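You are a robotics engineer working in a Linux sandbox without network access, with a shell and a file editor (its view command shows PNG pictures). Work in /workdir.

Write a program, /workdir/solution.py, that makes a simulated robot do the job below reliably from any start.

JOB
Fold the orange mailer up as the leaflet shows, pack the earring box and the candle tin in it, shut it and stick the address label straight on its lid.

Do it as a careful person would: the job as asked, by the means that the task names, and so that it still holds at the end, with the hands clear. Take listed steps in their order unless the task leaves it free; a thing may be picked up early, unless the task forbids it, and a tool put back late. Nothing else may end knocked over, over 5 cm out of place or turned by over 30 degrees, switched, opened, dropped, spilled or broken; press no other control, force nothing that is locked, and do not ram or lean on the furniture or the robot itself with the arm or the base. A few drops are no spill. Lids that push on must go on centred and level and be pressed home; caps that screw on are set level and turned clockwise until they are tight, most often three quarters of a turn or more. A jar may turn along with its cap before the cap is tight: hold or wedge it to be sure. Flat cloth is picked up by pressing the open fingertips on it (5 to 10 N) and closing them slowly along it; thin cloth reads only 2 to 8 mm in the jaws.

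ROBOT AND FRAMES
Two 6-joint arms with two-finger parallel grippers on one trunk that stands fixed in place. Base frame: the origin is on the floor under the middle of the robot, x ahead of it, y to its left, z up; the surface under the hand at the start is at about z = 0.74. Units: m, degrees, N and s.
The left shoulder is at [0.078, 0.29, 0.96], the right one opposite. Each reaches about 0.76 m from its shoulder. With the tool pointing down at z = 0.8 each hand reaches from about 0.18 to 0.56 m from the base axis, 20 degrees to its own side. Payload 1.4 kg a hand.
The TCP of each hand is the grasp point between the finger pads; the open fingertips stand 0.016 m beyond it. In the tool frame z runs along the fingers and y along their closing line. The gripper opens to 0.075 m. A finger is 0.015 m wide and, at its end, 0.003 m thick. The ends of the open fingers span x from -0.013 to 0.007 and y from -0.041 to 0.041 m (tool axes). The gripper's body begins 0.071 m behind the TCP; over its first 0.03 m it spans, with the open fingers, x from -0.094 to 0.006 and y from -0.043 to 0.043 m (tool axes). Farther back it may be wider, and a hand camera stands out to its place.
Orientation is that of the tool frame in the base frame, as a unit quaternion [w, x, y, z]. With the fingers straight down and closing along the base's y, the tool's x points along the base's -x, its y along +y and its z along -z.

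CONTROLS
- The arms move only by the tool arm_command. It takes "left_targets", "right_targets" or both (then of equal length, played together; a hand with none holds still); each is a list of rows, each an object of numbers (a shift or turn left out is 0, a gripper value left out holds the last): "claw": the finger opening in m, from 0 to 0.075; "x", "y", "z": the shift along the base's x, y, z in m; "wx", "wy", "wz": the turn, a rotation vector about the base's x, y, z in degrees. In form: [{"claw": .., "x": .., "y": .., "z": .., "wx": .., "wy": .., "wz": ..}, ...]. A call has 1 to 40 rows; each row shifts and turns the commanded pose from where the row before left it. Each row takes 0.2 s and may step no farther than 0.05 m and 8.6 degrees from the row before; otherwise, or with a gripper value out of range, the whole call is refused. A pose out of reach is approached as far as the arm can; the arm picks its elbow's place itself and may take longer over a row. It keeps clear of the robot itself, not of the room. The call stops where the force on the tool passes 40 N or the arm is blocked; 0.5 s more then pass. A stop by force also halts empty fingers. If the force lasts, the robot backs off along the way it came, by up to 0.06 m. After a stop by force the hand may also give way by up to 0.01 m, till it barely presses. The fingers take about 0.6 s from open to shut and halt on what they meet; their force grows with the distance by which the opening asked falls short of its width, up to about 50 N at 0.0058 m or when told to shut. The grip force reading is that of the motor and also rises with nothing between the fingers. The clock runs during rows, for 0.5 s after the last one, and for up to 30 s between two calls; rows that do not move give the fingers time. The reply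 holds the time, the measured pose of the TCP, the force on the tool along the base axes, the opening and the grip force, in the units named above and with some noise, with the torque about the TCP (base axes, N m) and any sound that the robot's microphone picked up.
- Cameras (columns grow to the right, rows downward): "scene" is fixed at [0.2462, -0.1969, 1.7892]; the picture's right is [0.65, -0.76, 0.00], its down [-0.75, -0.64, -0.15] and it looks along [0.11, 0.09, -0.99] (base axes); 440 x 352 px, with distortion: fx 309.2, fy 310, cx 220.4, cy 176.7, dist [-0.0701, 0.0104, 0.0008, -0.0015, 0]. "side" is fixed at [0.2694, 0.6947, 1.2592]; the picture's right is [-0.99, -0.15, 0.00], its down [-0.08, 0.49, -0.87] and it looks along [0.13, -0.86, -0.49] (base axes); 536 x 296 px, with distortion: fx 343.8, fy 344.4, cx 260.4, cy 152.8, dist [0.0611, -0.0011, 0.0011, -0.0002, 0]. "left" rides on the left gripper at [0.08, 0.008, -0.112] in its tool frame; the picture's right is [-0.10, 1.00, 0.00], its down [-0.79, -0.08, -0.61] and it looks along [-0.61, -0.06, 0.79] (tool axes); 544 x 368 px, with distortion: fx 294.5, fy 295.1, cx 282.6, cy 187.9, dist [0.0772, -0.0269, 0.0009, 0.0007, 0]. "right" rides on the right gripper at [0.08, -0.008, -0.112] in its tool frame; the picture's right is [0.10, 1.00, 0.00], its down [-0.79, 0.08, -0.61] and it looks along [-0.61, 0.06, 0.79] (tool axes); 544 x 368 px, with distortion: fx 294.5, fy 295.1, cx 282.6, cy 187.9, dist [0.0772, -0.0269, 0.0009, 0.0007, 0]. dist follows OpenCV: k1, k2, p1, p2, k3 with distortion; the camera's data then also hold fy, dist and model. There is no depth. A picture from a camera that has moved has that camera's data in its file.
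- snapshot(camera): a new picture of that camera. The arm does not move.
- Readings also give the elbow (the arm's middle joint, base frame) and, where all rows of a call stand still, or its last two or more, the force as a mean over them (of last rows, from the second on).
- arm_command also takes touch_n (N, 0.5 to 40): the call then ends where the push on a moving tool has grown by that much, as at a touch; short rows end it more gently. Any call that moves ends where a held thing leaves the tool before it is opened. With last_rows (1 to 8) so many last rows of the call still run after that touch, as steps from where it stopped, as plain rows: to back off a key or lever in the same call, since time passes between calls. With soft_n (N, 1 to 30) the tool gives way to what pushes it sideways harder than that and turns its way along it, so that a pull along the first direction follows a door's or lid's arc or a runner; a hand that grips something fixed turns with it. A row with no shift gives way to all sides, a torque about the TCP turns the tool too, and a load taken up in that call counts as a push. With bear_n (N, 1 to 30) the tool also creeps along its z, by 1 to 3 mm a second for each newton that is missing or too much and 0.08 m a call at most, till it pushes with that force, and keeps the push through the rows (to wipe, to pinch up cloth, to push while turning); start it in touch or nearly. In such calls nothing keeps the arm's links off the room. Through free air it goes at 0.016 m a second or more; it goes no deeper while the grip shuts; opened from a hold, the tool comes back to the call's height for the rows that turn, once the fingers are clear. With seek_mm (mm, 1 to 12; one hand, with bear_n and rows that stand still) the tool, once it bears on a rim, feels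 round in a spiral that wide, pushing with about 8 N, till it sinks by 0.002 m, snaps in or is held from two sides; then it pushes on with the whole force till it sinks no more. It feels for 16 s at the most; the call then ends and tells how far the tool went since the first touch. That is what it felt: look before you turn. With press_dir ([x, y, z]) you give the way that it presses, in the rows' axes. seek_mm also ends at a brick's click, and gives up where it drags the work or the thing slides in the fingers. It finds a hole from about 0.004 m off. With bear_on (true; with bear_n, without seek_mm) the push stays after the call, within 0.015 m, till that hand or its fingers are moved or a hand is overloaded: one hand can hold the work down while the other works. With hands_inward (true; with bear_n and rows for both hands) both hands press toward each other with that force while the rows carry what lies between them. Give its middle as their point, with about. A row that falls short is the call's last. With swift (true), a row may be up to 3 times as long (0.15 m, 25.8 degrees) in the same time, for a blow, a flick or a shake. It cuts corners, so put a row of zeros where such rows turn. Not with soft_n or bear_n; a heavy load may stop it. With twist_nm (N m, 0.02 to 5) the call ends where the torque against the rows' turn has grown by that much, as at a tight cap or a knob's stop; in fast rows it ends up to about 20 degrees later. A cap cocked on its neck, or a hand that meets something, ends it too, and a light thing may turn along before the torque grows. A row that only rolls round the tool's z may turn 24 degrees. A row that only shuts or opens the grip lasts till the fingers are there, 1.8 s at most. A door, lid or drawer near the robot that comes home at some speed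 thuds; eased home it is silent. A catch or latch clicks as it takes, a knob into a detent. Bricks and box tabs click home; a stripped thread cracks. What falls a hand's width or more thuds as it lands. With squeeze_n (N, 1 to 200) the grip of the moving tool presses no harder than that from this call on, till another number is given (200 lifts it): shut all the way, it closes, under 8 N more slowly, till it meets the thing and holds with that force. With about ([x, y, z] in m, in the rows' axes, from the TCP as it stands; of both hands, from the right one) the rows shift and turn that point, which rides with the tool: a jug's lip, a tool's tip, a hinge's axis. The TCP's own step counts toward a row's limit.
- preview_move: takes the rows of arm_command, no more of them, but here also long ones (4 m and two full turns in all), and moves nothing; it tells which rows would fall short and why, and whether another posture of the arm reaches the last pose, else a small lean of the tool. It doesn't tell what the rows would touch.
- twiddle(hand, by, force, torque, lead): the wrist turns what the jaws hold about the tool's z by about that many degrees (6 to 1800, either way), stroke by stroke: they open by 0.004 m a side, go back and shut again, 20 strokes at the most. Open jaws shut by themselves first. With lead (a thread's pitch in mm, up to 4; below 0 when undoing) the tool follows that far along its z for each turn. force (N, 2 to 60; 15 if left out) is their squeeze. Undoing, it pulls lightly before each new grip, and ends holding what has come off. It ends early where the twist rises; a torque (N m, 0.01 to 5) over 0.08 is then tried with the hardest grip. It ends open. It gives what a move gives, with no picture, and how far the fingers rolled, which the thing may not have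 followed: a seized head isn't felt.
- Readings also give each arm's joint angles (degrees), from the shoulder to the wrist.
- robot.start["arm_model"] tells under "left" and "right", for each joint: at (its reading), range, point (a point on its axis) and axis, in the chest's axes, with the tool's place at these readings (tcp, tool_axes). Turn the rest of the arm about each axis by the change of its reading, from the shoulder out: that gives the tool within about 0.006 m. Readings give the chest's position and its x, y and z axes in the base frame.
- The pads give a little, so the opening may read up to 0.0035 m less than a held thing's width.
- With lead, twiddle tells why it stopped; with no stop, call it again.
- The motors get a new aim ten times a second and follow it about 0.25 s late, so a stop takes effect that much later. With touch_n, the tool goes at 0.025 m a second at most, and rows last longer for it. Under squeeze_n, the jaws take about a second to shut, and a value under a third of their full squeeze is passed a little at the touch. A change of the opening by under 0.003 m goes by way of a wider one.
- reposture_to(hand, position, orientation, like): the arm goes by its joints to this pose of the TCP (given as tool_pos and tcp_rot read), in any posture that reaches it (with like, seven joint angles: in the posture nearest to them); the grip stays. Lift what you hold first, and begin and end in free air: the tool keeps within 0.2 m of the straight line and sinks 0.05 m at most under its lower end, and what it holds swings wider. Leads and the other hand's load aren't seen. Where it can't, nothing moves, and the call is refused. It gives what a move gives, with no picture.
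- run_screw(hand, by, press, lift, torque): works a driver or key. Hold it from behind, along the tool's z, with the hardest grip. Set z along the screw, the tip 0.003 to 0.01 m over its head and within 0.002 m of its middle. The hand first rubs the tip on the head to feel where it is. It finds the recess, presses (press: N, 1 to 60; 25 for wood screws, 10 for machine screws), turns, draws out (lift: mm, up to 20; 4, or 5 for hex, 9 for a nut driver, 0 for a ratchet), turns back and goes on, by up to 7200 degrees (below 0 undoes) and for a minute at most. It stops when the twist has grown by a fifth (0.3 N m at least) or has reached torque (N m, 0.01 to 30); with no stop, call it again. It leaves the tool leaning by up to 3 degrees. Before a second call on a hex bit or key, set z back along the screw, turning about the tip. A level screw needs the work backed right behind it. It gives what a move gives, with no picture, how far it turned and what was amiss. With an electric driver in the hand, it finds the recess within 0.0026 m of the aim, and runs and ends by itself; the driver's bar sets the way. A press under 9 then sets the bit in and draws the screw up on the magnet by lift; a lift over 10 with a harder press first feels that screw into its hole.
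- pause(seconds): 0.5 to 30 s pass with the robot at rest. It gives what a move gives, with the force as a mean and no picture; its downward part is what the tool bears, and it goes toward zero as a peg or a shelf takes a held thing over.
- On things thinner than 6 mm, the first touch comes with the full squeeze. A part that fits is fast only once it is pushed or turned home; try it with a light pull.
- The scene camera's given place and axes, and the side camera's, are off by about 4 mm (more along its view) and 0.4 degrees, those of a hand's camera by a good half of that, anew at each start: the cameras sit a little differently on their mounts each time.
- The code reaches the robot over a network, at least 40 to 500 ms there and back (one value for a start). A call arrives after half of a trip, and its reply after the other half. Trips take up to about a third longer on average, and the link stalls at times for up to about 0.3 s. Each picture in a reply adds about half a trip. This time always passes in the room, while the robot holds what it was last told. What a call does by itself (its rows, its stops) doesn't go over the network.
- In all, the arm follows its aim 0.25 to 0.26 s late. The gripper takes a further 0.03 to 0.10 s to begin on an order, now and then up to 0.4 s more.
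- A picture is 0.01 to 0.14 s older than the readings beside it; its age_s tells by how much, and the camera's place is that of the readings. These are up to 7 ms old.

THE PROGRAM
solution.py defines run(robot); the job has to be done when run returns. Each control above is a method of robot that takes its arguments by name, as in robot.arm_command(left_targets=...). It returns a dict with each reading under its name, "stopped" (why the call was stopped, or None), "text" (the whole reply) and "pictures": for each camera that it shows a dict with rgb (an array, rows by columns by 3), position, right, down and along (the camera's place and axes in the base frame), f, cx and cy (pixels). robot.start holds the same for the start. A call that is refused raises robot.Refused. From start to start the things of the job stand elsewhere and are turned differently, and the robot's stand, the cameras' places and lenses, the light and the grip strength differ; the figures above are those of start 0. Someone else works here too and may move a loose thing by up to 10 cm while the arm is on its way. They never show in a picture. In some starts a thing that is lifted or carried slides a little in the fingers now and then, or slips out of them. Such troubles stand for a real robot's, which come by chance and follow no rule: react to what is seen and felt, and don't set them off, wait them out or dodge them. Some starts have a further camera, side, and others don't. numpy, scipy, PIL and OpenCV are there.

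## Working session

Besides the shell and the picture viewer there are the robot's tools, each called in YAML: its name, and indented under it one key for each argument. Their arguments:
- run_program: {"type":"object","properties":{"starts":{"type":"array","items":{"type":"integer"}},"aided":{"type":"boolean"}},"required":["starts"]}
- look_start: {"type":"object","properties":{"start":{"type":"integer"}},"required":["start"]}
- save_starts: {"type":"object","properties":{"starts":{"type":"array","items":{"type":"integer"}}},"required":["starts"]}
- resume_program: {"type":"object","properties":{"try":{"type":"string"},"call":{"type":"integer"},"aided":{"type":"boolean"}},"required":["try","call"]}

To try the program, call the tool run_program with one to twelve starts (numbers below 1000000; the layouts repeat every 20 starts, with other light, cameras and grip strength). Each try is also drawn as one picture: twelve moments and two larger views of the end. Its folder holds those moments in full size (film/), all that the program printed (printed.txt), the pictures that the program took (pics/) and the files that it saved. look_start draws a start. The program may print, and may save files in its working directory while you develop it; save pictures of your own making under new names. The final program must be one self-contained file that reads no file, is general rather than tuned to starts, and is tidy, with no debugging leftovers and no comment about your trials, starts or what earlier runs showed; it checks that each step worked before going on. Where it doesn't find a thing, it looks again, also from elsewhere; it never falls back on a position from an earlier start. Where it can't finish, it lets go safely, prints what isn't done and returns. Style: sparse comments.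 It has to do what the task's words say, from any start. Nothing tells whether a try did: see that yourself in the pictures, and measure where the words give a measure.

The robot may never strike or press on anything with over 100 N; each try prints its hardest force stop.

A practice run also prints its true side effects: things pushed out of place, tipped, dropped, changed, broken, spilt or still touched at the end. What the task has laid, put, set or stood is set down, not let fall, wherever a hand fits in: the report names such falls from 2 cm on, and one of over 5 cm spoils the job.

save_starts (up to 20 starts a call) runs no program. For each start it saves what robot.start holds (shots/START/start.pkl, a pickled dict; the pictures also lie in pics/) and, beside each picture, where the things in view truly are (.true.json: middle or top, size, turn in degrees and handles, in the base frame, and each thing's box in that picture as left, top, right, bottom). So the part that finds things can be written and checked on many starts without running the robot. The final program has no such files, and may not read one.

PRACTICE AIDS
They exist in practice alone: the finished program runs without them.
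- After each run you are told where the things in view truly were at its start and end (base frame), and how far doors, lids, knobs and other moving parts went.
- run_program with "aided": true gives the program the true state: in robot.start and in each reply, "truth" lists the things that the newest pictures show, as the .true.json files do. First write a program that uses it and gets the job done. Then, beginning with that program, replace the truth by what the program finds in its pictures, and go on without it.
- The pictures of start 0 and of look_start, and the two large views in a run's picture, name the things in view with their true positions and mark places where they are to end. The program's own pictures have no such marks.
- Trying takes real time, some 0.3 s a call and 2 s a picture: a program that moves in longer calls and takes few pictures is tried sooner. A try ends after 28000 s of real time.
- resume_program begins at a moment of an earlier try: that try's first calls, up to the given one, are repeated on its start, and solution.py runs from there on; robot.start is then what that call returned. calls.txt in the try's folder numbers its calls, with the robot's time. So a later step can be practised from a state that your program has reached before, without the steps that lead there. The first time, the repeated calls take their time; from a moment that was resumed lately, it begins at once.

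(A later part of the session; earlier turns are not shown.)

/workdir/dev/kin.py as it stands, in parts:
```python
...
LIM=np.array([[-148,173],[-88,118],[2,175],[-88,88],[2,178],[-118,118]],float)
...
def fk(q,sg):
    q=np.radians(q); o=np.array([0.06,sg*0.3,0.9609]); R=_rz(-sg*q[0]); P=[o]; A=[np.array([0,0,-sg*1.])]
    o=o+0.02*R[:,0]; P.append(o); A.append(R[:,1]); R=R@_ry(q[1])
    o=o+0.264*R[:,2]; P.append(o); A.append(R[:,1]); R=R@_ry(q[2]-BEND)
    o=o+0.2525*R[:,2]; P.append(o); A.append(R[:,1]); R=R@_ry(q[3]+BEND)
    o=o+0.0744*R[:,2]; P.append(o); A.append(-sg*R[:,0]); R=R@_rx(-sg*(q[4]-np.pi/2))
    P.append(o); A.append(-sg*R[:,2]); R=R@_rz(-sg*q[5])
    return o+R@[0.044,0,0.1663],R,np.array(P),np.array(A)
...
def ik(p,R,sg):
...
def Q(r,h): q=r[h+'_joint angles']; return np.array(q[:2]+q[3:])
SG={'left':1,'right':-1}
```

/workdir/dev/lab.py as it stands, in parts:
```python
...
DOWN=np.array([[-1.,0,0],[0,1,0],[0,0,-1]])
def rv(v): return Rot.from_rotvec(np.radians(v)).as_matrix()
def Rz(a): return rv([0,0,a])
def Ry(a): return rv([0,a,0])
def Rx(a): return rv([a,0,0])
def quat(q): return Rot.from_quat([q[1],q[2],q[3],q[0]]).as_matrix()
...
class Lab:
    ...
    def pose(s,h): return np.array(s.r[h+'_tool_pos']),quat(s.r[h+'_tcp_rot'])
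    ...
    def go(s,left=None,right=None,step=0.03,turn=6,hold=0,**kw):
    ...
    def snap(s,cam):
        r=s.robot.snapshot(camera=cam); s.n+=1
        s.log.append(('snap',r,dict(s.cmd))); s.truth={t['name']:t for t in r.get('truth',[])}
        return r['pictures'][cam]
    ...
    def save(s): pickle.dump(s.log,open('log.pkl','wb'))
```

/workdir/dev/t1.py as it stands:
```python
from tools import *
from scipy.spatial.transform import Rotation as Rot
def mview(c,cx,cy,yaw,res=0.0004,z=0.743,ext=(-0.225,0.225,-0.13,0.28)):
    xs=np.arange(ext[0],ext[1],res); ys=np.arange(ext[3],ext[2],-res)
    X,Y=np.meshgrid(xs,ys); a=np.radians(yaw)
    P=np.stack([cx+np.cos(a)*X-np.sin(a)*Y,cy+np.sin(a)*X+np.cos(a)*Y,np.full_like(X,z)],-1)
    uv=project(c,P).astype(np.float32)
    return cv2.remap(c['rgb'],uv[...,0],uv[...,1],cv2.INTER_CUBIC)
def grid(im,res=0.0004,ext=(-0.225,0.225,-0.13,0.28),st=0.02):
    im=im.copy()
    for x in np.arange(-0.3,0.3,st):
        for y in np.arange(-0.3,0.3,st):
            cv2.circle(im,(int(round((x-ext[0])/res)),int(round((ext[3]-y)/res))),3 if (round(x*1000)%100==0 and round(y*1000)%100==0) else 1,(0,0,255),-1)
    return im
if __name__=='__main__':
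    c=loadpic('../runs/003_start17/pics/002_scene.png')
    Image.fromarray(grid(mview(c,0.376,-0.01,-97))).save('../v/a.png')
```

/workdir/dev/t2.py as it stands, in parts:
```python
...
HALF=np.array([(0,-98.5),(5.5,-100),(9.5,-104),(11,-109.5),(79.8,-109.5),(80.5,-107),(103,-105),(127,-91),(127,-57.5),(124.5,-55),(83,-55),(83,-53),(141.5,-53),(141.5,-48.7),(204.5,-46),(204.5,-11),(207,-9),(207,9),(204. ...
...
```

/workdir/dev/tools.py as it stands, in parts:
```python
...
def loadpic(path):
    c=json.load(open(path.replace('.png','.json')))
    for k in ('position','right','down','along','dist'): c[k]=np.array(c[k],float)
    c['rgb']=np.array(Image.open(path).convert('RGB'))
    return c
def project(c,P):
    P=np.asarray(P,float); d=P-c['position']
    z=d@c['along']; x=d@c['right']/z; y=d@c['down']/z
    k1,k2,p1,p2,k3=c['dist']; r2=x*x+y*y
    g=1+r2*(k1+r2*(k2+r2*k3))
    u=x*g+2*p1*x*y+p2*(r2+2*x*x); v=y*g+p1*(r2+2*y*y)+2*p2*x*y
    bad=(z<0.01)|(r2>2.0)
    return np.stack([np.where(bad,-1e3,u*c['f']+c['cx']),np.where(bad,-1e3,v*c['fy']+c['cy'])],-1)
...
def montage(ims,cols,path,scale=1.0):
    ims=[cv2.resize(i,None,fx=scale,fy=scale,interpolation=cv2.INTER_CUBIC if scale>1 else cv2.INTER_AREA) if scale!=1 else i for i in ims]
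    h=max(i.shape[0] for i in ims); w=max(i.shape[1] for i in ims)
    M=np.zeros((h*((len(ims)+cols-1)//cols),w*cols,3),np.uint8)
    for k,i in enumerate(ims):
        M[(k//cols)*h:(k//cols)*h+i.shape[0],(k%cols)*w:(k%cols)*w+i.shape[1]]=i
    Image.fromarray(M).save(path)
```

run_program:
  starts: [17]

```text
start 17: the program ran to its end; ended at 42 s after 32 calls; force stops 0; side effects: none; picture: runs/004_start17/film.png
truly, at the start (base frame, m): orange mailer middle [0.376, -0.01, 0.741], turned -97.0 degrees; earring box middle [0.351, 0.301, 0.748], turned -130.0 degrees; orange mailer inside top [0.38, -0.011, 0.743], turned -97.0 degrees; candle tin middle [0.451, 0.268, 0.748], turned -139.0 degrees; address label middle [0.388, -0.325, 0.815], turned -88.0 degrees; orange mailer right front ear middle [0.285, -0.102, 0.741], turned to -0.0 degrees (shut 90.0, open 0.0); orange mailer front wall middle [0.296, 0.0, 0.741], turned to 0.0 degrees (shut 90.0, open 0.0); orange mailer right outer wall middle [0.362, -0.122, 0.741], turned to -0.0 degrees (shut 90.0, open 0.0); orange mailer right wall top middle [0.358, -0.154, 0.741], turned to -0.0 degrees (shut 90.0, open 0.0); orange mailer right inner wall middle [0.354, -0.185, 0.741], turned to -0.0 degrees (shut 90.0, open 0.0); orange mailer left inner wall middle [0.398, 0.165, 0.741], turned to -0.0 degrees (shut 90.0, open 0.0); orange mailer left wall top middle [0.394, 0.134, 0.741], turned to -0.0 degrees (shut 90.0, open 0.0); orange mailer left front ear middle [0.31, 0.101, 0.741], turned to -0.0 degrees (shut 90.0, open 0.0); orange mailer left outer wall middle [0.39, 0.102, 0.741], turned to -0.0 degrees (shut 90.0, open 0.0); orange mailer right back ear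 middle [0.442, -0.121, 0.741], turned to 0.0 degrees (shut 90.0, open 0.0); orange mailer back wall middle [0.456, -0.02, 0.741], turned to -0.0 degrees (shut 90.0, open 0.0)
truly, at the end (base frame, m): orange mailer middle [0.376, -0.01, 0.741], turned -97.0 degrees; earring box middle [0.351, 0.301, 0.748], turned -130.0 degrees; orange mailer inside top [0.38, -0.011, 0.743], turned -97.0 degrees; candle tin middle [0.451, 0.268, 0.748], turned -139.0 degrees; address label middle [0.388, -0.325, 0.815], turned -88.0 degrees; orange mailer right back ear middle [0.442, -0.121, 0.741], turned to 0.0 degrees (shut 90.0, open 0.0); orange mailer right outer wall middle [0.362, -0.122, 0.741], turned to -0.0 degrees (shut 90.0, open 0.0); orange mailer right wall top middle [0.358, -0.154, 0.741], turned to -0.0 degrees (shut 90.0, open 0.0); orange mailer right inner wall middle [0.354, -0.185, 0.741], turned to -0.0 degrees (shut 90.0, open 0.0); orange mailer right lid wing middle [0.523, -0.122, 0.741], turned to 0.0 degrees (shut 90.0, open 0.0); orange mailer back wall middle [0.456, -0.02, 0.741], turned to -0.0 degrees (shut 90.0, open 0.0); orange mailer right front ear middle [0.285, -0.102, 0.741], turned to -0.0 degrees (shut 90.0, open 0.0); orange mailer lid middle [0.534, -0.03, 0.741], turned to -0.0 degrees (shut 90.0, open 0.0); orange mailer front wall middle [0.296, 0.0, 0.741], turned to 0.0 degrees (shut 90.0, open 0.0); label feeder middle [0.433, -0.323, 0.777], turned -88.0 degrees; orange mailer left inner wall middle [0.398, 0.165, 0.741], turned to -0.0 degrees (shut 90.0, open 0.0)
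truly, parts that move: orange mailer right front ear turns from 90 (shut) to 0 (open) degrees: -0 at the start, -0 to -0 on the way, -0 at the end; orange mailer front wall turns from 90 (shut) to 0 (open) degrees: 0 at the start, 0 to 0 on the way, 0 at the end; orange mailer right outer wall turns from 90 (shut) to 0 (open) degrees: -0 at the start, -0 to -0 on the way, -0 at the end; orange mailer right wall top turns from 90 (shut) to 0 (open) degrees: -0 at the start, -0 to -0 on the way, -0 at the end; orange mailer right inner wall turns from 90 (shut) to 0 (open) degrees: -0 at the start, -0 to -0 on the way, -0 at the end; orange mailer left inner wall turns from 90 (shut) to 0 (open) degrees: -0 at the start, -0 to -0 on the way, -0 at the end; orange mailer left wall top turns from 90 (shut) to 0 (open) degrees: -0 at the start, -0 to -0 on the way, -0 at the end; orange mailer left front ear turns from 90 (shut) to 0 (open) degrees: -0 at the start, -0 to -0 on the way, -0 at the end
(array([ 27.15941509,   8.5548245 , 132.46570718,   2.72879505,
        61.26201301, -33.2536186 ]), np.float64(0.2534547096195952))
(array([27.46550009, 49.33838704, 75.73317304, 54.92843992, 90.        ,
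       27.46550009]), np.float64(0.07392655605767456))
3  r [0.4211, -0.0937, 0.8007] err [ 1.1 -3.7  0.7] [ 0.  -0.7  0.3] F [-2.76, -1.85, 0.03] op 0.0749
(array([27.46550009, 49.33838704, 75.73317304, 54.92843992, 90.        ,
       27.46550009]), np.float64(0.07392655605767456))
6  r [0.4197, -0.0938, 0.8008] err [-0.3 -3.8  0.8] [-0.1 -0.2  0.1] F [-2.31, -1.59, 0.3] op 0.0
(array([ 31.8907918 ,  42.65488619,  87.92529447,  49.41981933,
        90.        , -58.1092082 ]), np.float64(0.10469417196936126))
9  r [0.4169, -0.1231, 0.7951] err [-3.1 -3.1 -4.9] [-0.6  0.8 -0.8] F [1.31, 0.68, -0.55] op 0.0
(array([ 31.8907918 ,  42.65488619,  87.92529447,  49.41981933,
        90.        , -58.1092082 ]), np.float64(0.10469417196936126))
12  r [0.4171, -0.1229, 0.7952] err [-2.9 -2.9 -4.8] [-0.6  0.8 -0.6] F [0.88, 0.2, -0.65] op 0.0743
(array([ 28.35904632,  46.91914802,  80.19020586,  52.89064612,
        90.        , -16.64095368]), np.float64(0.08461150951330165))
15  r [0.4193, -0.1186, 0.8028] err [-0.7  1.4  2.8] [ 0.1 -0.3  0.6] F [-3.41, -1.47, 0.42] op 0.0203
(array([25.77815125, 44.76909528, 84.11042907, 51.12047564, 90.        ,
       70.77815125]), np.float64(0.09454957044681672))
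18  r [0.4165, -0.079, 0.7946] err [-3.5  1.  -5.4] [-0.4  0.8  0.7] F [2.67, 1.55, -0.56] op 0.0746
(array([ 25.66646103,  39.49141025,  93.55360604,  46.9549837 ,
        90.        , 105.66646103]), np.float64(0.12049004923056156))
21  r [0.417, -0.0798, 0.7951] err [-3.   0.2 -4.9] [-0.3  0.5  0.7] F [2.38, 1.35, -0.55] op 0.0003
25  r [0.42, -0.12, 0.803] err [0. 0. 3.] [ 0.1 -0.3 -0.5] F [-1.66, -0.88, 0.04] op 0.0745
27  r [0.42, -0.12, 0.8031] err [0.  0.  3.1] [ 0.  -0.3 -0.3] F [-1.53, -0.62, 0.09] op 0.0495
29  r [0.42, -0.12, 0.8031] err [0.  0.  3.1] [ 0.  -0.3 -0.3] F [-1.54, -0.64, 0.17] op 0.0243
31  r [0.4201, -0.12, 0.8031] err [0.1 0.  3.1] [ 0.  -0.3 -0.3] F [-1.65, -0.72, 0.1] op 0.0
```

```bash
cd /workdir/dev; python3 -c "
from tools import *
fs=sorted(glob.glob('../runs/004_start17/pics/*_left.png'))[1:]
ims=[np.ascontiguousarray(loadpic(f)['rgb'][::-1,::-1][60:330,120:420]) for f in fs]
ims=[(255*(i/255.)**0.6).astype(np.uint8) for i in ims]
montage(ims,4,'../v/a.png',1.5)
fs=sorted(glob.glob('../runs/004_start17/pics/*_right.png'))[-4:]
ims=[(255*(loadpic(f)['rgb']/255.)**0.6).astype(np.uint8) for f in fs]
montage(ims,2,'../v/b.png',1.5)
"
```

```text
(no output)
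```

View /workdir/v/a.png

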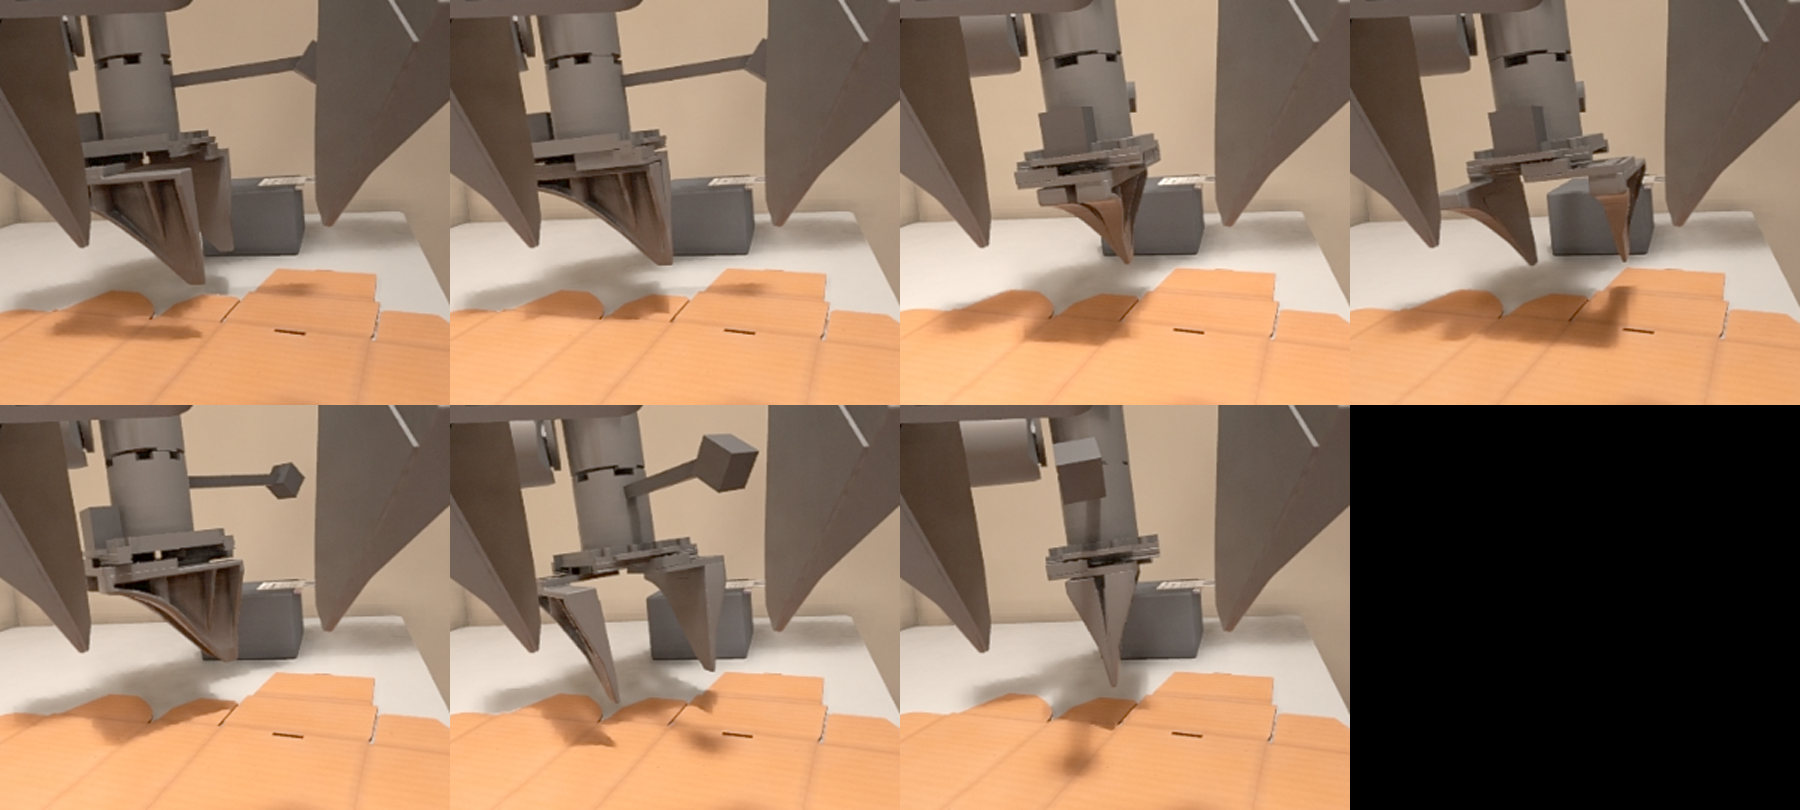

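View /workdir/v/b.png

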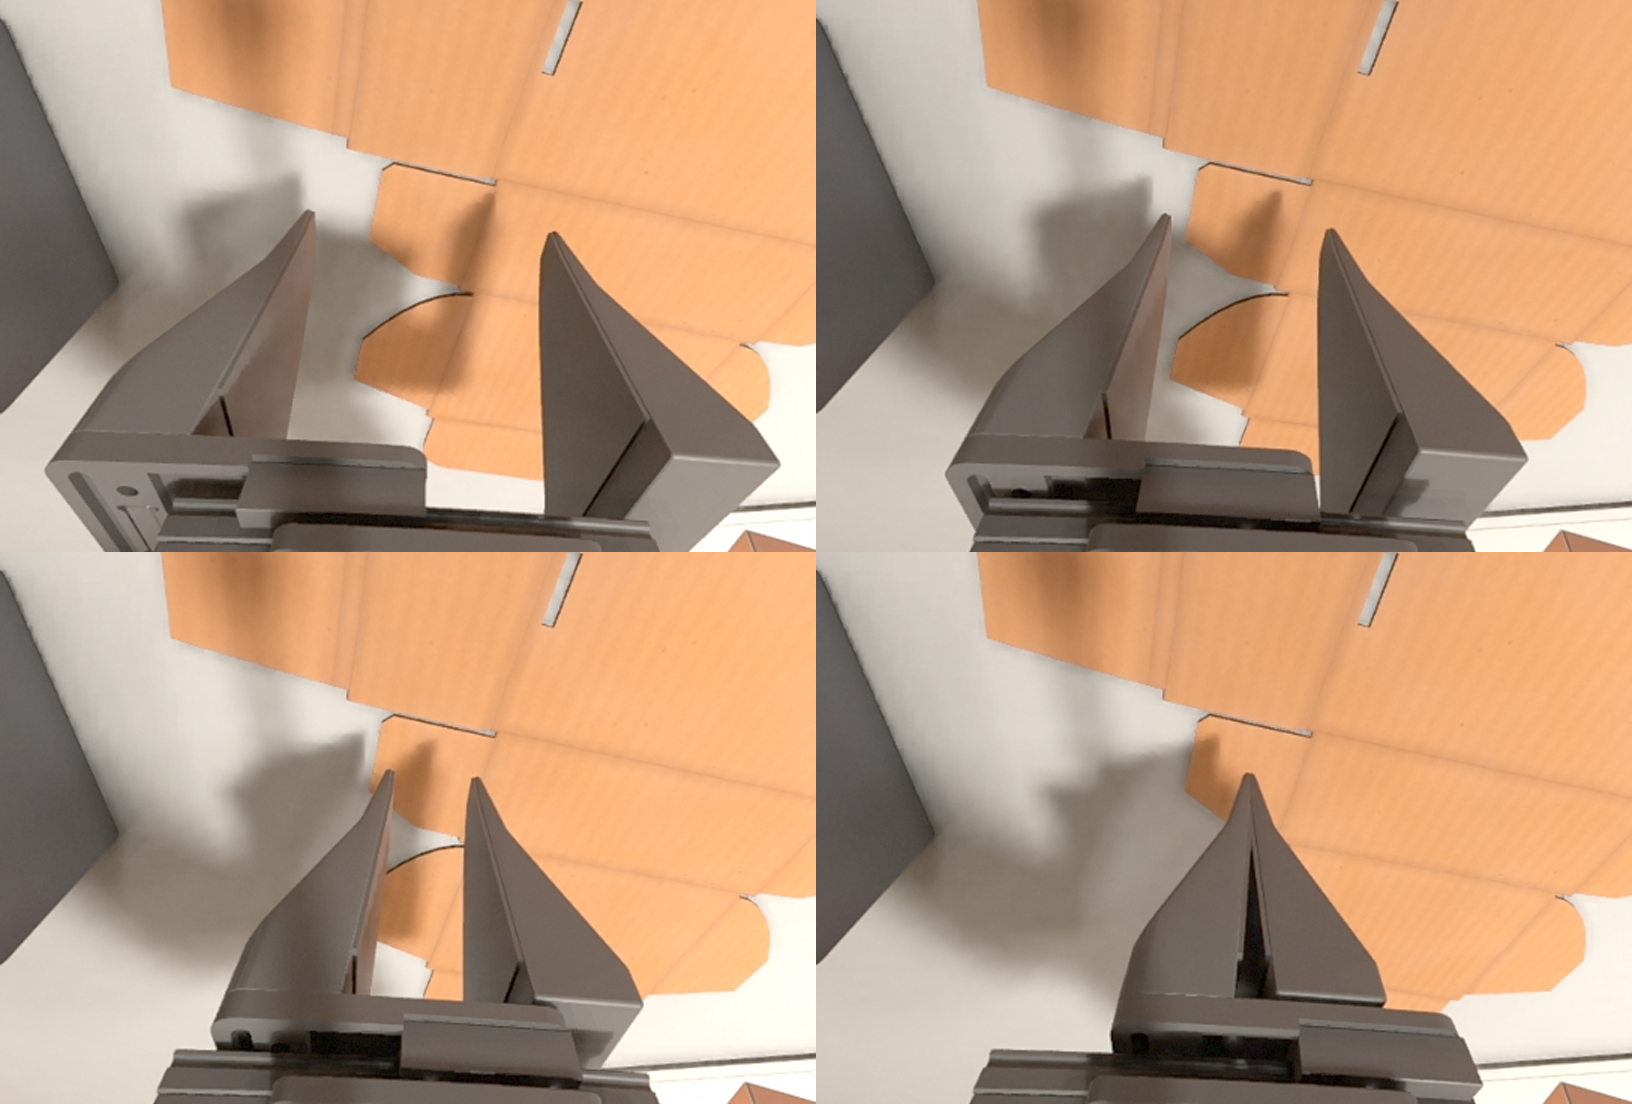

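```bash
cd /workdir/dev; cat > t6.py <<'EOF'
from tools import *
from kin import *
np.set_printoptions(precision=1,suppress=True,linewidth=200)
def camtool(h):
    sg=SG[h]; p=np.array([0.08,sg*0.008,-0.112]); al=np.array([-0.6092,-sg*0.0605,0.7907]); al/=np.linalg.norm(al)
    r=np.cross(al,[0,0,1.]); r/=np.linalg.norm(r); return p,np.array([r,np.cross(al,r),al]).T
if __name__=='__main__':
    log=pickle.load(open('../runs/004_start17/log.pkl','rb'))
    for h in ('left','right'):
        A=[]
        for s in range(20):
            r=pickle.load(open(f'../shots/{s}/start.pkl','rb')); cam=r['pictures'][h]; p,R=np.array(r[h+'_tool_pos']),quat(r[h+'_tcp_rot'])
            A.append(np.r_[R.T@(cam['position']-p)*1000,R.T@cam['along']*1e4,R.T@cam['right']*1e4,cam['f'],cam['cx'],cam['cy'],cam['rgb'].shape[:2]])
        print(np.mean(A,0),np.std(A,0))
    print(camtool('left')[1]*1e4)
    c=loadpic(sorted(glob.glob('../runs/004_start17/pics/*_right.png'))[-1]); p,Rc=camtool('right')
    def ray(u,v):
        x=cv2.undistortPoints(np.array([[[u,v]]],float),np.array([[c['f'],0,c['cx']],[0,c['fy'],c['cy']],[0,0,1]]),c['dist'])[0,0]; return Rc@np.r_[x,1]
    def tri(obs,side):
        A=np.zeros((3,3));b=np.zeros(3)
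        for (u,v),o,k in obs:
            d=ray((u-816*(k%2)+0.5)/1.5-0.5,(v-552*(k//2)+0.5)/1.5-0.5); d/=np.linalg.norm(d); M=np.eye(3)-np.outer(d,d); A+=M; b+=M@(p-[0,side*o/2,0])
        return np.linalg.solve(A,b)*1000
    O=[0.0745,0.0495,0.0243,0]
    for name,side,pts in [('tip+',1,[(555,232),(1331,229),(477,777),(1252,773)]),('tip-',-1,[(310,210),(1167,214),(390,770),(1247,773)]),
        ('outer base+',1,[(780,462),(1529,458),(643,1004),(1386,1002)]),('inner base+',1,[(672,457),(1421,452),(537,999),(1281,996)]),('pad end+',1,[(645,419),(1398,414),(522,961),(1267,957)]),
        ('outer knee+',1,[(750,418),(1507,417),(627,965),(1378,963)]),('waist+',1,[(590,276),(1355,275),(507,828),(1274,825)]),('outer base-',-1,[(46,470),(946,472),(212,1026),(1112,1028)]),('plate-',-1,[(427,462),(1311,466),(567,1020),(1455,1022)])]:
        print(name,tri([(q,o,k) for k,(q,o) in enumerate(zip(pts,O))],side))
    # side views
    offL=np.array([0.66,-1.55,2.4,-2.63,0.72,1.49]); mL=np.array([-2.97,-2.06,4.48]); offR=np.array([-0.94,0.66,0.12,0.72,-0.99,-2.21])
    last=None; ims=[]
    for k,r,cm in log:
        if k!='snap': last=r; continue
        if 'left' in r['pictures']:
            cam=dict(r['pictures']['left']); pl,Rl=fk(Q(last,'left')+offL,1)[:2]; pc,Rcl=camtool('left'); cam['position']=pl+Rl@(pc+mL/1000); cam['right'],cam['down'],cam['along']=(Rl@Rcl).T
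            pr,Rr=fk(Q(last,'right')+offR,-1)[:2]
            for ax in (0,1):
                a=np.arange(-0.12,0.1,0.0004) if ax==0 else np.arange(-0.08,0.08,0.0004); z=np.arange(-0.2,0.03,0.0004); A,Z=np.meshgrid(a,z)
                P=pr+A[...,None]*Rr[:,ax]+Z[...,None]*Rr[:,2]; uv=project(cam,P).astype(np.float32); im=cv2.remap(cam['rgb'],uv[...,0],uv[...,1],cv2.INTER_CUBIC); im=(255*(im/255.)**0.6).astype(np.uint8)
                for x in np.arange(-0.12,0.1,0.02):
                    for zz in np.arange(-0.2,0.03,0.02): cv2.circle(im,(int((x-a[0])/0.0004),int((zz+0.2)/0.0004)),3 if abs(x)+abs(zz)<1e-6 else 1,(0,0,255),-1)
                ims.append(im)
    Image.fromarray(np.hstack([ims[2],ims[13],ims[5]])).save('../v/a.png')
EOF
python3 t6.py
```

```text
[   79.6     7.9  -111.8 -6093.4  -594.7  7906.6  -970.4  9952.9     0.8   294.5   282.6   187.9   368.    544. ] [ 0.3  0.3  0.1  7.6 13.1  5.9  8.7  0.9 12.9  0.   0.   0.   0.   0. ]
[   79.4    -7.7  -111.7 -6090.8   600.3  7908.2   975.9  9952.1    -3.7   294.5   282.6   187.9   368.    544. ] [ 0.3  0.2  0.2  8.4 13.   6.1 12.4  1.3 10.8  0.   0.   0.   0.   0. ]
[[ -988.2 -7868.3 -6092. ]
 [ 9951.   -781.4  -605. ]
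 [    0.  -6122.   7907. ]]
tip+ [11.7  2.7  7.6]
tip- [10.7  0.8  9.5]
outer base+ [ 11.9  24.7 -67.4]
inner base+ [ 10.2   6.5 -66.8]
pad end+ [ 10.8   4.6 -59.4]
outer knee+ [ 10.3  26.2 -57.9]
waist+ [  7.1   9.3 -10.4]
outer base- [  8.8 -22.2 -73.6]
plate- [  9.2  36.5 -69.8]
```

View /workdir/v/a.png

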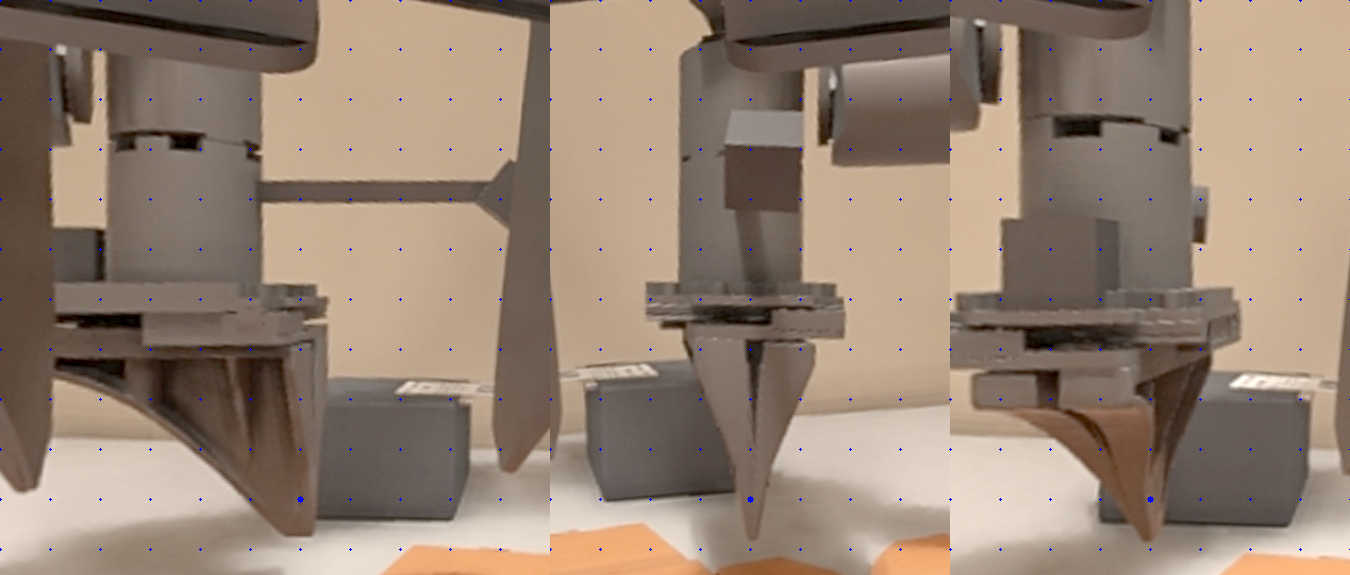

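```bash
cd /workdir
cat > dev/lab2.py <<'EOF'
from lab import *
from kin import *
TIP=np.array([-0.001,0,0.016])
def ori(az,pitch=0,roll=0): return Rz(90+az)@Ry(-pitch)@Rx(roll)@DOWN
OFF17={'left':np.array([0.66,-1.55,2.4,-2.63,0.72,1.49]),'right':np.array([-0.94,0.66,0.12,0.72,-0.99,-2.21])}
class Lab2(Lab):
    """paths are fingertip places in mm in the mailer's frame"""
    def setup(s,cx,cy,yaw,off): s.o=np.array([cx,cy,0.74]); s.M=Rz(yaw); s.off=off
    def tocmd(s,h,p,R,tip=TIP):
        Rw=s.M@R; pw=s.o+s.M@(np.array(p,float)/1000)-Rw@tip
        q,m=ik(pw,Rw,SG[h]); q=q-s.off[h]
        if m<0.003 or (q<LIM[:,0]+1).any() or (q>LIM[:,1]-1).any(): print('  REACH',h,p,q.round(0),round(m,3))
        return fk(q,SG[h])[:2]
    def true(s,h,pose=None):
        p,R=pose or s.pose(h); p,R=fk(ik(p,R,SG[h])[0]+s.off[h],SG[h])[:2]
        return s.M.T@(p+R@TIP-s.o)*1000,s.M.T@R
    def mv(s,left=None,right=None,tag='',**kw):
        cv=lambda h,path:[(*s.tocmd(h,w[0],w[1]),w[2]/1000 if len(w)>2 and w[2] is not None else None) for w in path] if path else None
        s.go(cv('left',left),cv('right',right),**kw)
        for h,path in (('left',left),('right',right)):
            if path:
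                F=s.M.T@s.r.get(h+'_mean force',s.r[h+'_wrist_force'])
                print(s.n,tag,h[0],'cmd',np.round(path[-1][0]).astype(int),'at',s.true(h)[0].round(1),'F',F.round(1),'op',round(s.r[h+'_opening']*1000,1))
    def see(s,*cams):
        T={}
        for c in cams or ('side',): s.snap(c); T.update(s.truth)
        ab=lambda n:''.join(w[0] if w not in ('lid','wing') else w[:2] for w in n.split()[2:])
        m=T.get('orange mailer'); pos=''
        if m: pos='%s yaw %+.0f tilt %s'%((s.M.T@(np.array(m['centre'])-s.o)*1000).round(0),(m['yaw']-np.degrees(np.arctan2(s.M[1,0],s.M[0,0]))+180)%360-180,m['tilt'])
        print('  ',s.n,'SEE',pos,' '.join('%s=%.0f'%(ab(n),t['now']) for n,t in sorted(T.items()) if 'now' in t and n.startswith('orange') and abs(t['now'])>0.6))
        return T
    def dump(s):
        s.save(); pickle.dump(s.hist,open('hist.pkl','wb')) if hasattr(s,'hist') else None
EOF
cat > solution.py <<'EOF'
import sys; sys.path.insert(0,'/workdir/dev')
from lab2 import *
def run(robot):
    L=Lab2(robot); L.setup(0.376,-0.01,-97,OFF17)
    try:
        A=ori(-50,30); B=ori(90,25)
        L.go(left=[([0.3,0.2,0.9],DOWN,0)],right=[([0.3,-0.2,0.9],DOWN,0)])
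        L.mv(left=[((-55,25,40),A)],right=[((45,-125,40),B)],hold=2)
        L.mv(left=[((-55,25,10),A)],right=[((45,-120,10),B)],hold=2)
        for z in (0,-5,-10,-15): L.mv(left=[((-55,25,z),A)],hold=2)
        for z in (0,-4,-8): L.mv(right=[((45,-120,z),B)],hold=2)
        L.see('side','right')
        L.mv(right=[((45,-100,-5),B)],hold=2,step=0.005)
        L.see('side')
        L.mv(right=[((45,-97,15),B)],hold=2,step=0.005)
        L.see('side','right')
        for a in (30,60,90):
            L.mv(right=[((45,-51.5-48*np.cos(np.radians(a)),48*np.sin(np.radians(a))),B)],hold=2,step=0.005)
            L.see('side')
        L.mv(right=[((45,-110,48),B)],hold=2,step=0.01)
        L.see('side','right')
        robot.pause(seconds=20); L.see('side')
    finally: L.save()
EOF
```

```text
(no output)
```

run_program:
  starts: [17]
  aided: true

```text
start 17: the program ran to its end; ended at 50 s after 28 calls; force stops 0; side effects: order box is still touched; picture: runs/005_start17/film.png
truly, at the start (base frame, m): orange mailer middle [0.376, -0.01, 0.741], turned -97.0 degrees; earring box middle [0.351, 0.301, 0.748], turned -130.0 degrees; orange mailer inside top [0.38, -0.011, 0.743], turned -97.0 degrees; candle tin middle [0.451, 0.268, 0.748], turned -139.0 degrees; address label middle [0.388, -0.325, 0.815], turned -88.0 degrees; orange mailer right front ear middle [0.285, -0.102, 0.741], turned to -0.0 degrees (shut 90.0, open 0.0); orange mailer front wall middle [0.296, 0.0, 0.741], turned to 0.0 degrees (shut 90.0, open 0.0); orange mailer right outer wall middle [0.362, -0.122, 0.741], turned to -0.0 degrees (shut 90.0, open 0.0); orange mailer right wall top middle [0.358, -0.154, 0.741], turned to -0.0 degrees (shut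 90.0, open 0.0); orange mailer right inner wall middle [0.354, -0.185, 0.741], turned to -0.0 degrees (shut 90.0, open 0.0); orange mailer left inner wall middle [0.398, 0.165, 0.741], turned to -0.0 degrees (shut 90.0, open 0.0); orange mailer left wall top middle [0.394, 0.134, 0.741], turned to -0.0 degrees (shut 90.0, open 0.0); orange mailer left front ear middle [0.31, 0.101, 0.741], turned to -0.0 degrees (shut 90.0, open 0.0); orange mailer left outer wall middle [0.39, 0.102, 0.741], turned to -0.0 degrees (shut 90.0, open 0.0); orange mailer right back ear middle [0.442, -0.121, 0.741], turned to 0.0 degrees (shut 90.0, open 0.0); orange mailer back wall middle [0.456, -0.02, 0.741], turned to -0.0 degrees (shut 90.0, open 0.0)
truly, at the end (base frame, m): orange mailer middle [0.381, -0.014, 0.741], turned -98.0 degrees; earring box middle [0.351, 0.301, 0.748], turned -130.0 degrees; orange mailer inside top [0.385, -0.015, 0.743], turned -98.0 degrees; candle tin middle [0.451, 0.268, 0.748], turned -139.0 degrees; address label middle [0.388, -0.325, 0.815], turned -88.0 degrees; orange mailer left outer wall middle [0.396, 0.097, 0.742], turned to 0.0 degrees (shut 90.0, open 0.0); orange mailer left back ear middle [0.473, 0.077, 0.742], turned to 0.0 degrees (shut 90.0, open 0.0); orange mailer right front ear middle [0.289, -0.106, 0.742], turned to 0.0 degrees (shut 90.0, open 0.0); orange mailer left wall top middle [0.4, 0.129, 0.742], turned to -0.0 degrees (shut 90.0, open 0.0); orange mailer front wall middle [0.301, -0.004, 0.742], turned to 0.1 degrees (shut 90.0, open 0.0); orange mailer back wall middle [0.461, -0.025, 0.741], turned to 0.0 degrees (shut 90.0, open 0.0); orange mailer left front ear middle [0.316, 0.097, 0.742], turned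 to 0.0 degrees (shut 90.0, open 0.0); orange mailer left inner wall middle [0.404, 0.16, 0.742], turned to -0.0 degrees (shut 90.0, open 0.0); orange mailer left lid wing middle [0.552, 0.057, 0.742], turned to 0.0 degrees (shut 90.0, open 0.0); orange mailer right outer wall middle [0.366, -0.126, 0.742], turned to 0.0 degrees (shut 90.0, open 0.0); orange mailer lid middle [0.539, -0.035, 0.742], turned to -0.0 degrees (shut 90.0, open 0.0)
truly, parts that move: orange mailer right front ear turns from 90 (shut) to 0 (open) degrees: -0 at the start, -0 to -0 on the way, 0 at the end; orange mailer front wall turns from 90 (shut) to 0 (open) degrees: 0 at the start, 0 to 0.1 on the way, 0.1 at the end; orange mailer right outer wall turns from 90 (shut) to 0 (open) degrees: -0 at the start, -0 to 0.1 on the way, 0 at the end; orange mailer right wall top turns from 90 (shut) to 0 (open) degrees: -0 at the start, -0 to -0 on the way, -0 at the end; orange mailer right inner wall turns from 90 (shut) to 0 (open) degrees: -0 at the start, -0 to -0 on the way, -0 at the end; orange mailer left inner wall turns from 90 (shut) to 0 (open) degrees: -0 at the start, -0 to -0 on the way, -0 at the end; orange mailer left wall top turns from 90 (shut) to 0 (open) degrees: -0 at the start, -0 to -0 on the way, -0 at the end; orange mailer left front ear turns from 90 (shut) to 0 (open) degrees: -0 at the start, -0 to -0 on the way, 0 at the end
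2  l cmd [-55  25  40] at [-59.7  23.8  41.5] F [-1.  -2.   0.8] op 0.0
2  r cmd [  45 -125   40] at [  44.2 -121.    43.5] F [0.2 0.2 1.1] op 0.0
3  l cmd [-55  25  10] at [-55.9  29.9  15.4] F [-0.1  0.3  1.1] op 0.0
3  r cmd [  45 -120   10] at [  41.9 -118.4   12.9] F [ 0.1 -0.8  1. ] op 0.0
4  l cmd [-55  25   0] at [-56.1  29.3   6.7] F [-0.7 -0.8  2.6] op 0.0
5  l cmd [-55  25  -5] at [-55.5  30.3   6.4] F [-1.5 -2.   5.2] op 0.0
6  l cmd [-55  25 -10] at [-54.9  31.4   6.3] F [-2.4 -3.8  8.4] op 0.0
7  l cmd [-55  25 -15] at [-53.5  33.2   6.2] F [-2.9 -4.6 11.3] op 0.0
8  r cmd [  45 -120    0] at [  42.1 -118.6    3.8] F [-0.4 -0.2  1.4] op 0.0
9  r cmd [  45 -120   -4] at [ 4.220e+01 -1.187e+02  1.000e-01] F [-0.2 -0.2  1.5] op 0.0
10  r cmd [  45 -120   -8] at [  42.7 -119.5   -4.6] F [-0.3 -0.7  1.4] op 0.0
   12 SEE [3. 3. 1.] yaw +0 tilt 0 
13  r cmd [  45 -100   -5] at [  45.2 -117.7   -4.8] F [ 0.2 -4.8 -0.3] op 0.0
   14 SEE [2. 4. 1.] yaw +0 tilt 0 
15  r cmd [ 45 -97  15] at [  48.2 -103.6    9.2] F [-0.2 -0.5 -1.3] op 0.0
   17 SEE [3. 4. 1.] yaw +0 tilt 0 
18  r cmd [ 45 -93  24] at [ 47.  -99.3  18.4] F [-0.2 -0.4 -1.4] op 0.0
   19 SEE [3. 4. 1.] yaw +0 tilt 0 
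20  r cmd [ 45 -76  42] at [ 49.  -79.7  34.2] F [-0.2 -0.6 -1.8] op 0.0
   21 SEE [3. 4. 1.] yaw +0 tilt 0 
22  r cmd [ 45 -52  48] at [ 46.1 -52.4  48.8] F [ 1.6 -2.3  0.4] op 0.0
   23 SEE [3. 4. 1.] yaw +0 tilt 0 
24  r cmd [  45 -110   48] at [  46.7 -109.6   45.3] F [-1.4  1.8 -0.6] op 0.0
   26 SEE [3. 4. 1.] yaw +0 tilt 0 
   27 SEE [3. 5. 1.] yaw -1 tilt 0
```

```bash
cd /workdir; sed -i 's/^def rv(v)/np.set_printoptions(suppress=True,linewidth=200)\ndef rv(v)/' dev/lab.py; cat > solution.py <<'EOF'
import sys; sys.path.insert(0,'/workdir/dev')
from lab2 import *
def run(robot):
    L=Lab2(robot); L.setup(0.376,-0.01,-97,OFF17)
    try:
        A=ori(-50,30); B=ori(90,0,-30)
        print(B[:,2])
        L.go(left=[([0.3,0.2,0.9],DOWN,0)],right=[([0.3,-0.2,0.9],DOWN,0)])
        L.mv(left=[((-55,25,40),A),((-55,20,10),A)],right=[((60,-105,60),B)],hold=2)
        L.mv(left=[((-55,20,-6),A)],hold=2)
        L.mv(left=[((-55,50,-6),A)],hold=2,step=0.005)
        T=L.see('side'); m=T['orange mailer']; L.setup(*m['centre'][:2],m['yaw'],OFF17)
        p=L.true('left')[0]; L.mv(left=[((p[0],p[1],-12),A)],hold=2)
        T=L.see('side'); m=T['orange mailer']; L.setup(*m['centre'][:2],m['yaw'],OFF17)
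        L.mv(right=[((45,-120,10),B)],hold=2)
        for z in (0,-4,-8): L.mv(right=[((45,-120,z),B)],hold=2)
        L.see('side','right')
        L.mv(right=[((45,-100,-5),B)],hold=2,step=0.005)
        L.see('side')
        L.mv(right=[((45,-97,15),B)],hold=2,step=0.005)
        L.see('side','right')
        for a in (30,60,90):
            L.mv(right=[((45,-51.5-48*np.cos(np.radians(a)),48*np.sin(np.radians(a))),B)],hold=2,step=0.005)
            L.see('side')
        L.mv(right=[((45,-110,48),B)],hold=2,step=0.01)
        L.see('side','right')
        robot.pause(seconds=10); L.see('side')
    finally: L.save()
EOF
cd dev; python3 -c "
from lab2 import *
print(ori(90,0,-30).round(2), ori(90,25).round(2))"
```

```text
[[ 1.   -0.    0.  ]
 [-0.   -0.87  0.5 ]
 [ 0.   -0.5  -0.87]] [[ 0.91 -0.   -0.42]
 [-0.   -1.    0.  ]
 [-0.42  0.   -0.91]]
```

run_program:
  starts: [17]
  aided: true

```text
start 17: the program ran to its end; ended at 39 s after 29 calls; force stops 1, the hardest at 40 N; side effects: order box back is still touched; picture: runs/006_start17/film.png
truly, at the start (base frame, m): orange mailer middle [0.376, -0.01, 0.741], turned -97.0 degrees; earring box middle [0.351, 0.301, 0.748], turned -130.0 degrees; orange mailer inside top [0.38, -0.011, 0.743], turned -97.0 degrees; candle tin middle [0.451, 0.268, 0.748], turned -139.0 degrees; address label middle [0.388, -0.325, 0.815], turned -88.0 degrees; orange mailer right front ear middle [0.285, -0.102, 0.741], turned to -0.0 degrees (shut 90.0, open 0.0); orange mailer front wall middle [0.296, 0.0, 0.741], turned to 0.0 degrees (shut 90.0, open 0.0); orange mailer right outer wall middle [0.362, -0.122, 0.741], turned to -0.0 degrees (shut 90.0, open 0.0); orange mailer right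 wall top middle [0.358, -0.154, 0.741], turned to -0.0 degrees (shut 90.0, open 0.0); orange mailer right inner wall middle [0.354, -0.185, 0.741], turned to -0.0 degrees (shut 90.0, open 0.0); orange mailer left inner wall middle [0.398, 0.165, 0.741], turned to -0.0 degrees (shut 90.0, open 0.0); orange mailer left wall top middle [0.394, 0.134, 0.741], turned to -0.0 degrees (shut 90.0, open 0.0); orange mailer left front ear middle [0.31, 0.101, 0.741], turned to -0.0 degrees (shut 90.0, open 0.0); orange mailer left outer wall middle [0.39, 0.102, 0.741], turned to -0.0 degrees (shut 90.0, open 0.0); orange mailer right back ear middle [0.442, -0.121, 0.741], turned to 0.0 degrees (shut 90.0, open 0.0); orange mailer back wall middle [0.456, -0.02, 0.741], turned to -0.0 degrees (shut 90.0, open 0.0)
truly, at the end (base frame, m): orange mailer middle [0.377, -0.01, 0.741], turned -98.0 degrees; earring box middle [0.351, 0.301, 0.748], turned -130.0 degrees; orange mailer inside top [0.381, -0.011, 0.743], turned -98.0 degrees; candle tin middle [0.451, 0.268, 0.748], turned -139.0 degrees; address label middle [0.388, -0.325, 0.815], turned -88.0 degrees; orange mailer left back ear middle [0.469, 0.081, 0.742], turned to 0.0 degrees (shut 90.0, open 0.0); orange mailer back wall middle [0.457, -0.021, 0.741], turned to 0.0 degrees (shut 90.0, open 0.0); orange mailer left outer wall middle [0.392, 0.101, 0.742], turned to 0.0 degrees (shut 90.0, open 0.0); orange mailer front wall middle [0.298, 0.0, 0.742], turned to -0.0 degrees (shut 90.0, open 0.0); orange mailer right front ear middle [0.285, -0.101, 0.742], turned to -0.0 degrees (shut 90.0, open 0.0); orange mailer left wall top middle [0.397, 0.133, 0.742], turned to -0.0 degrees (shut 90.0, open 0.0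); orange mailer left lid wing middle [0.548, 0.061, 0.741], turned to 0.0 degrees (shut 90.0, open 0.0); orange mailer lid middle [0.535, -0.031, 0.742], turned to -0.0 degrees (shut 90.0, open 0.0); orange mailer left inner wall middle [0.401, 0.164, 0.742], turned to -0.0 degrees (shut 90.0, open 0.0); orange mailer left front ear middle [0.313, 0.102, 0.742], turned to 0.0 degrees (shut 90.0, open 0.0); orange mailer right outer wall middle [0.362, -0.122, 0.742], turned to 0.0 degrees (shut 90.0, open 0.0)
truly, parts that move: orange mailer right front ear turns from 90 (shut) to 0 (open) degrees: -0 at the start, -0 to -0 on the way, -0 at the end; orange mailer front wall turns from 90 (shut) to 0 (open) degrees: 0 at the start, 0 to 0 on the way, -0 at the end; orange mailer right outer wall turns from 90 (shut) to 0 (open) degrees: -0 at the start, -0 to -0 on the way, 0 at the end; orange mailer right wall top turns from 90 (shut) to 0 (open) degrees: -0 at the start, -0 to -0 on the way, -0 at the end; orange mailer right inner wall turns from 90 (shut) to 0 (open) degrees: -0 at the start, -0 to -0 on the way, -0 at the end; orange mailer left inner wall turns from 90 (shut) to 0 (open) degrees: -0 at the start, -0 to -0 on the way, -0 at the end; orange mailer left wall top turns from 90 (shut) to 0 (open) degrees: -0 at the start, -0 to -0 on the way, -0 at the end; orange mailer left front ear turns from 90 (shut) to 0 (open) degrees: -0 at the start, -0 to -0 on the way, 0 at the end
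 (the readings are from after the stop); the commanded pose is now the measured one']
3  l cmd [-55  20  -6] at [-55.3  25.4   7.7] F [-6.3 -7.4 29. ] op 0.0
  ! 4 None ['stops so far: 1, the hardest at 40 N']
4  l cmd [-55  50  -6] at [-54.2  55.1   9.4] F [-0.6 -2.4  0.5] op 0.0
   5 SEE [0. 0. 2.] yaw +0 tilt 0 
  ! 6 None ['stops so far: 1, the hardest at 40 N']
6  l cmd [-54  55 -12] at [-53.6  60.4   7.1] F [-0.5 -3.1  2. ] op 0.0
   7 SEE [-0.  1.  2.] yaw +0 tilt 0 
  ! 8 None ['stops so far: 1, the hardest at 40 N']
8  r cmd [  45 -120   10] at [  49.  -120.5   12.3] F [2.4 0.2 0.7] op 0.0
  ! 9 None ["right hand out of reach, approached as far as the arm can: row 1 (row 1: the arm would meet the robot's body; short by 0.007 m and 0.0 degrees)", 'stops so far: 1, the hardest at 40 N']
9  r cmd [  45 -120    0] at [  47.6 -120.6   10. ] F [ 1.9  0.8 -0.1] op 0.0
  ! 10 None ["right hand out of reach, approached as far as the arm can: row 1 (row 1: the arm would meet the robot's body; short by 0.003 m and 0.0 degrees)", 'stops so far: 1, the hardest at 40 N']
10  r cmd [  45 -120   -4] at [  47.5 -120.6   10.1] F [ 0.9 -0.7  1.1] op 0.0
  ! 11 None ["right hand out of reach, approached as far as the arm can: row 1 (row 1: the arm would meet the robot's body; short by 0.003 m and 0.0 degrees)", 'stops so far: 1, the hardest at 40 N']
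11  r cmd [  45 -120   -8] at [  47.4 -120.6   10.1] F [ 1.2 -0.5  1.3] op 0.0
   13 SEE [0. 0. 1.] yaw +0 tilt 0 
  ! 14 None ['stops so far: 1, the hardest at 40 N']
14  r cmd [  45 -100   -5] at [  46.8 -102.5   11.6] F [ 1.3 -0.7  0.5] op 0.0
   15 SEE [0. 0. 1.] yaw +0 tilt 0 
  ! 16 None ['stops so far: 1, the hardest at 40 N']
16  r cmd [ 45 -97  15] at [  49.4 -100.    24.7] F [-0.5 -0.3 -1.4] op 0.0
   18 SEE [0. 0. 1.] yaw +0 tilt 0 
  ! 19 None ['stops so far: 1, the hardest at 40 N']
19  r cmd [ 45 -93  24] at [ 48.8 -95.2  35. ] F [ 0.3 -0.3 -1.5] op 0.0
   20 SEE [0. 0. 1.] yaw +0 tilt 0 
  ! 21 None ['stops so far: 1, the hardest at 40 N']
21  r cmd [ 45 -76  42] at [ 48.7 -78.   50.9] F [ 0.2 -0.7 -1.4] op 0.0
   22 SEE [0. 0. 1.] yaw +0 tilt 0 
  ! 23 None ['stops so far: 1, the hardest at 40 N']
23  r cmd [ 45 -52  48] at [ 48.2 -53.8  59.9] F [ 0.9 -0.5 -1. ] op 0.0
   24 SEE [0. 0. 1.] yaw +0 tilt 0 
  ! 25 None ['stops so far: 1, the hardest at 40 N']
25  r cmd [  45 -110   48] at [  42.5 -108.9   60.2] F [-2.2  0.7 -1.1] op 0.0
   27 SEE [0. 0. 1.] yaw -1 tilt 0 
   28 SEE [0. 0. 1.] yaw -1 tilt 0
```

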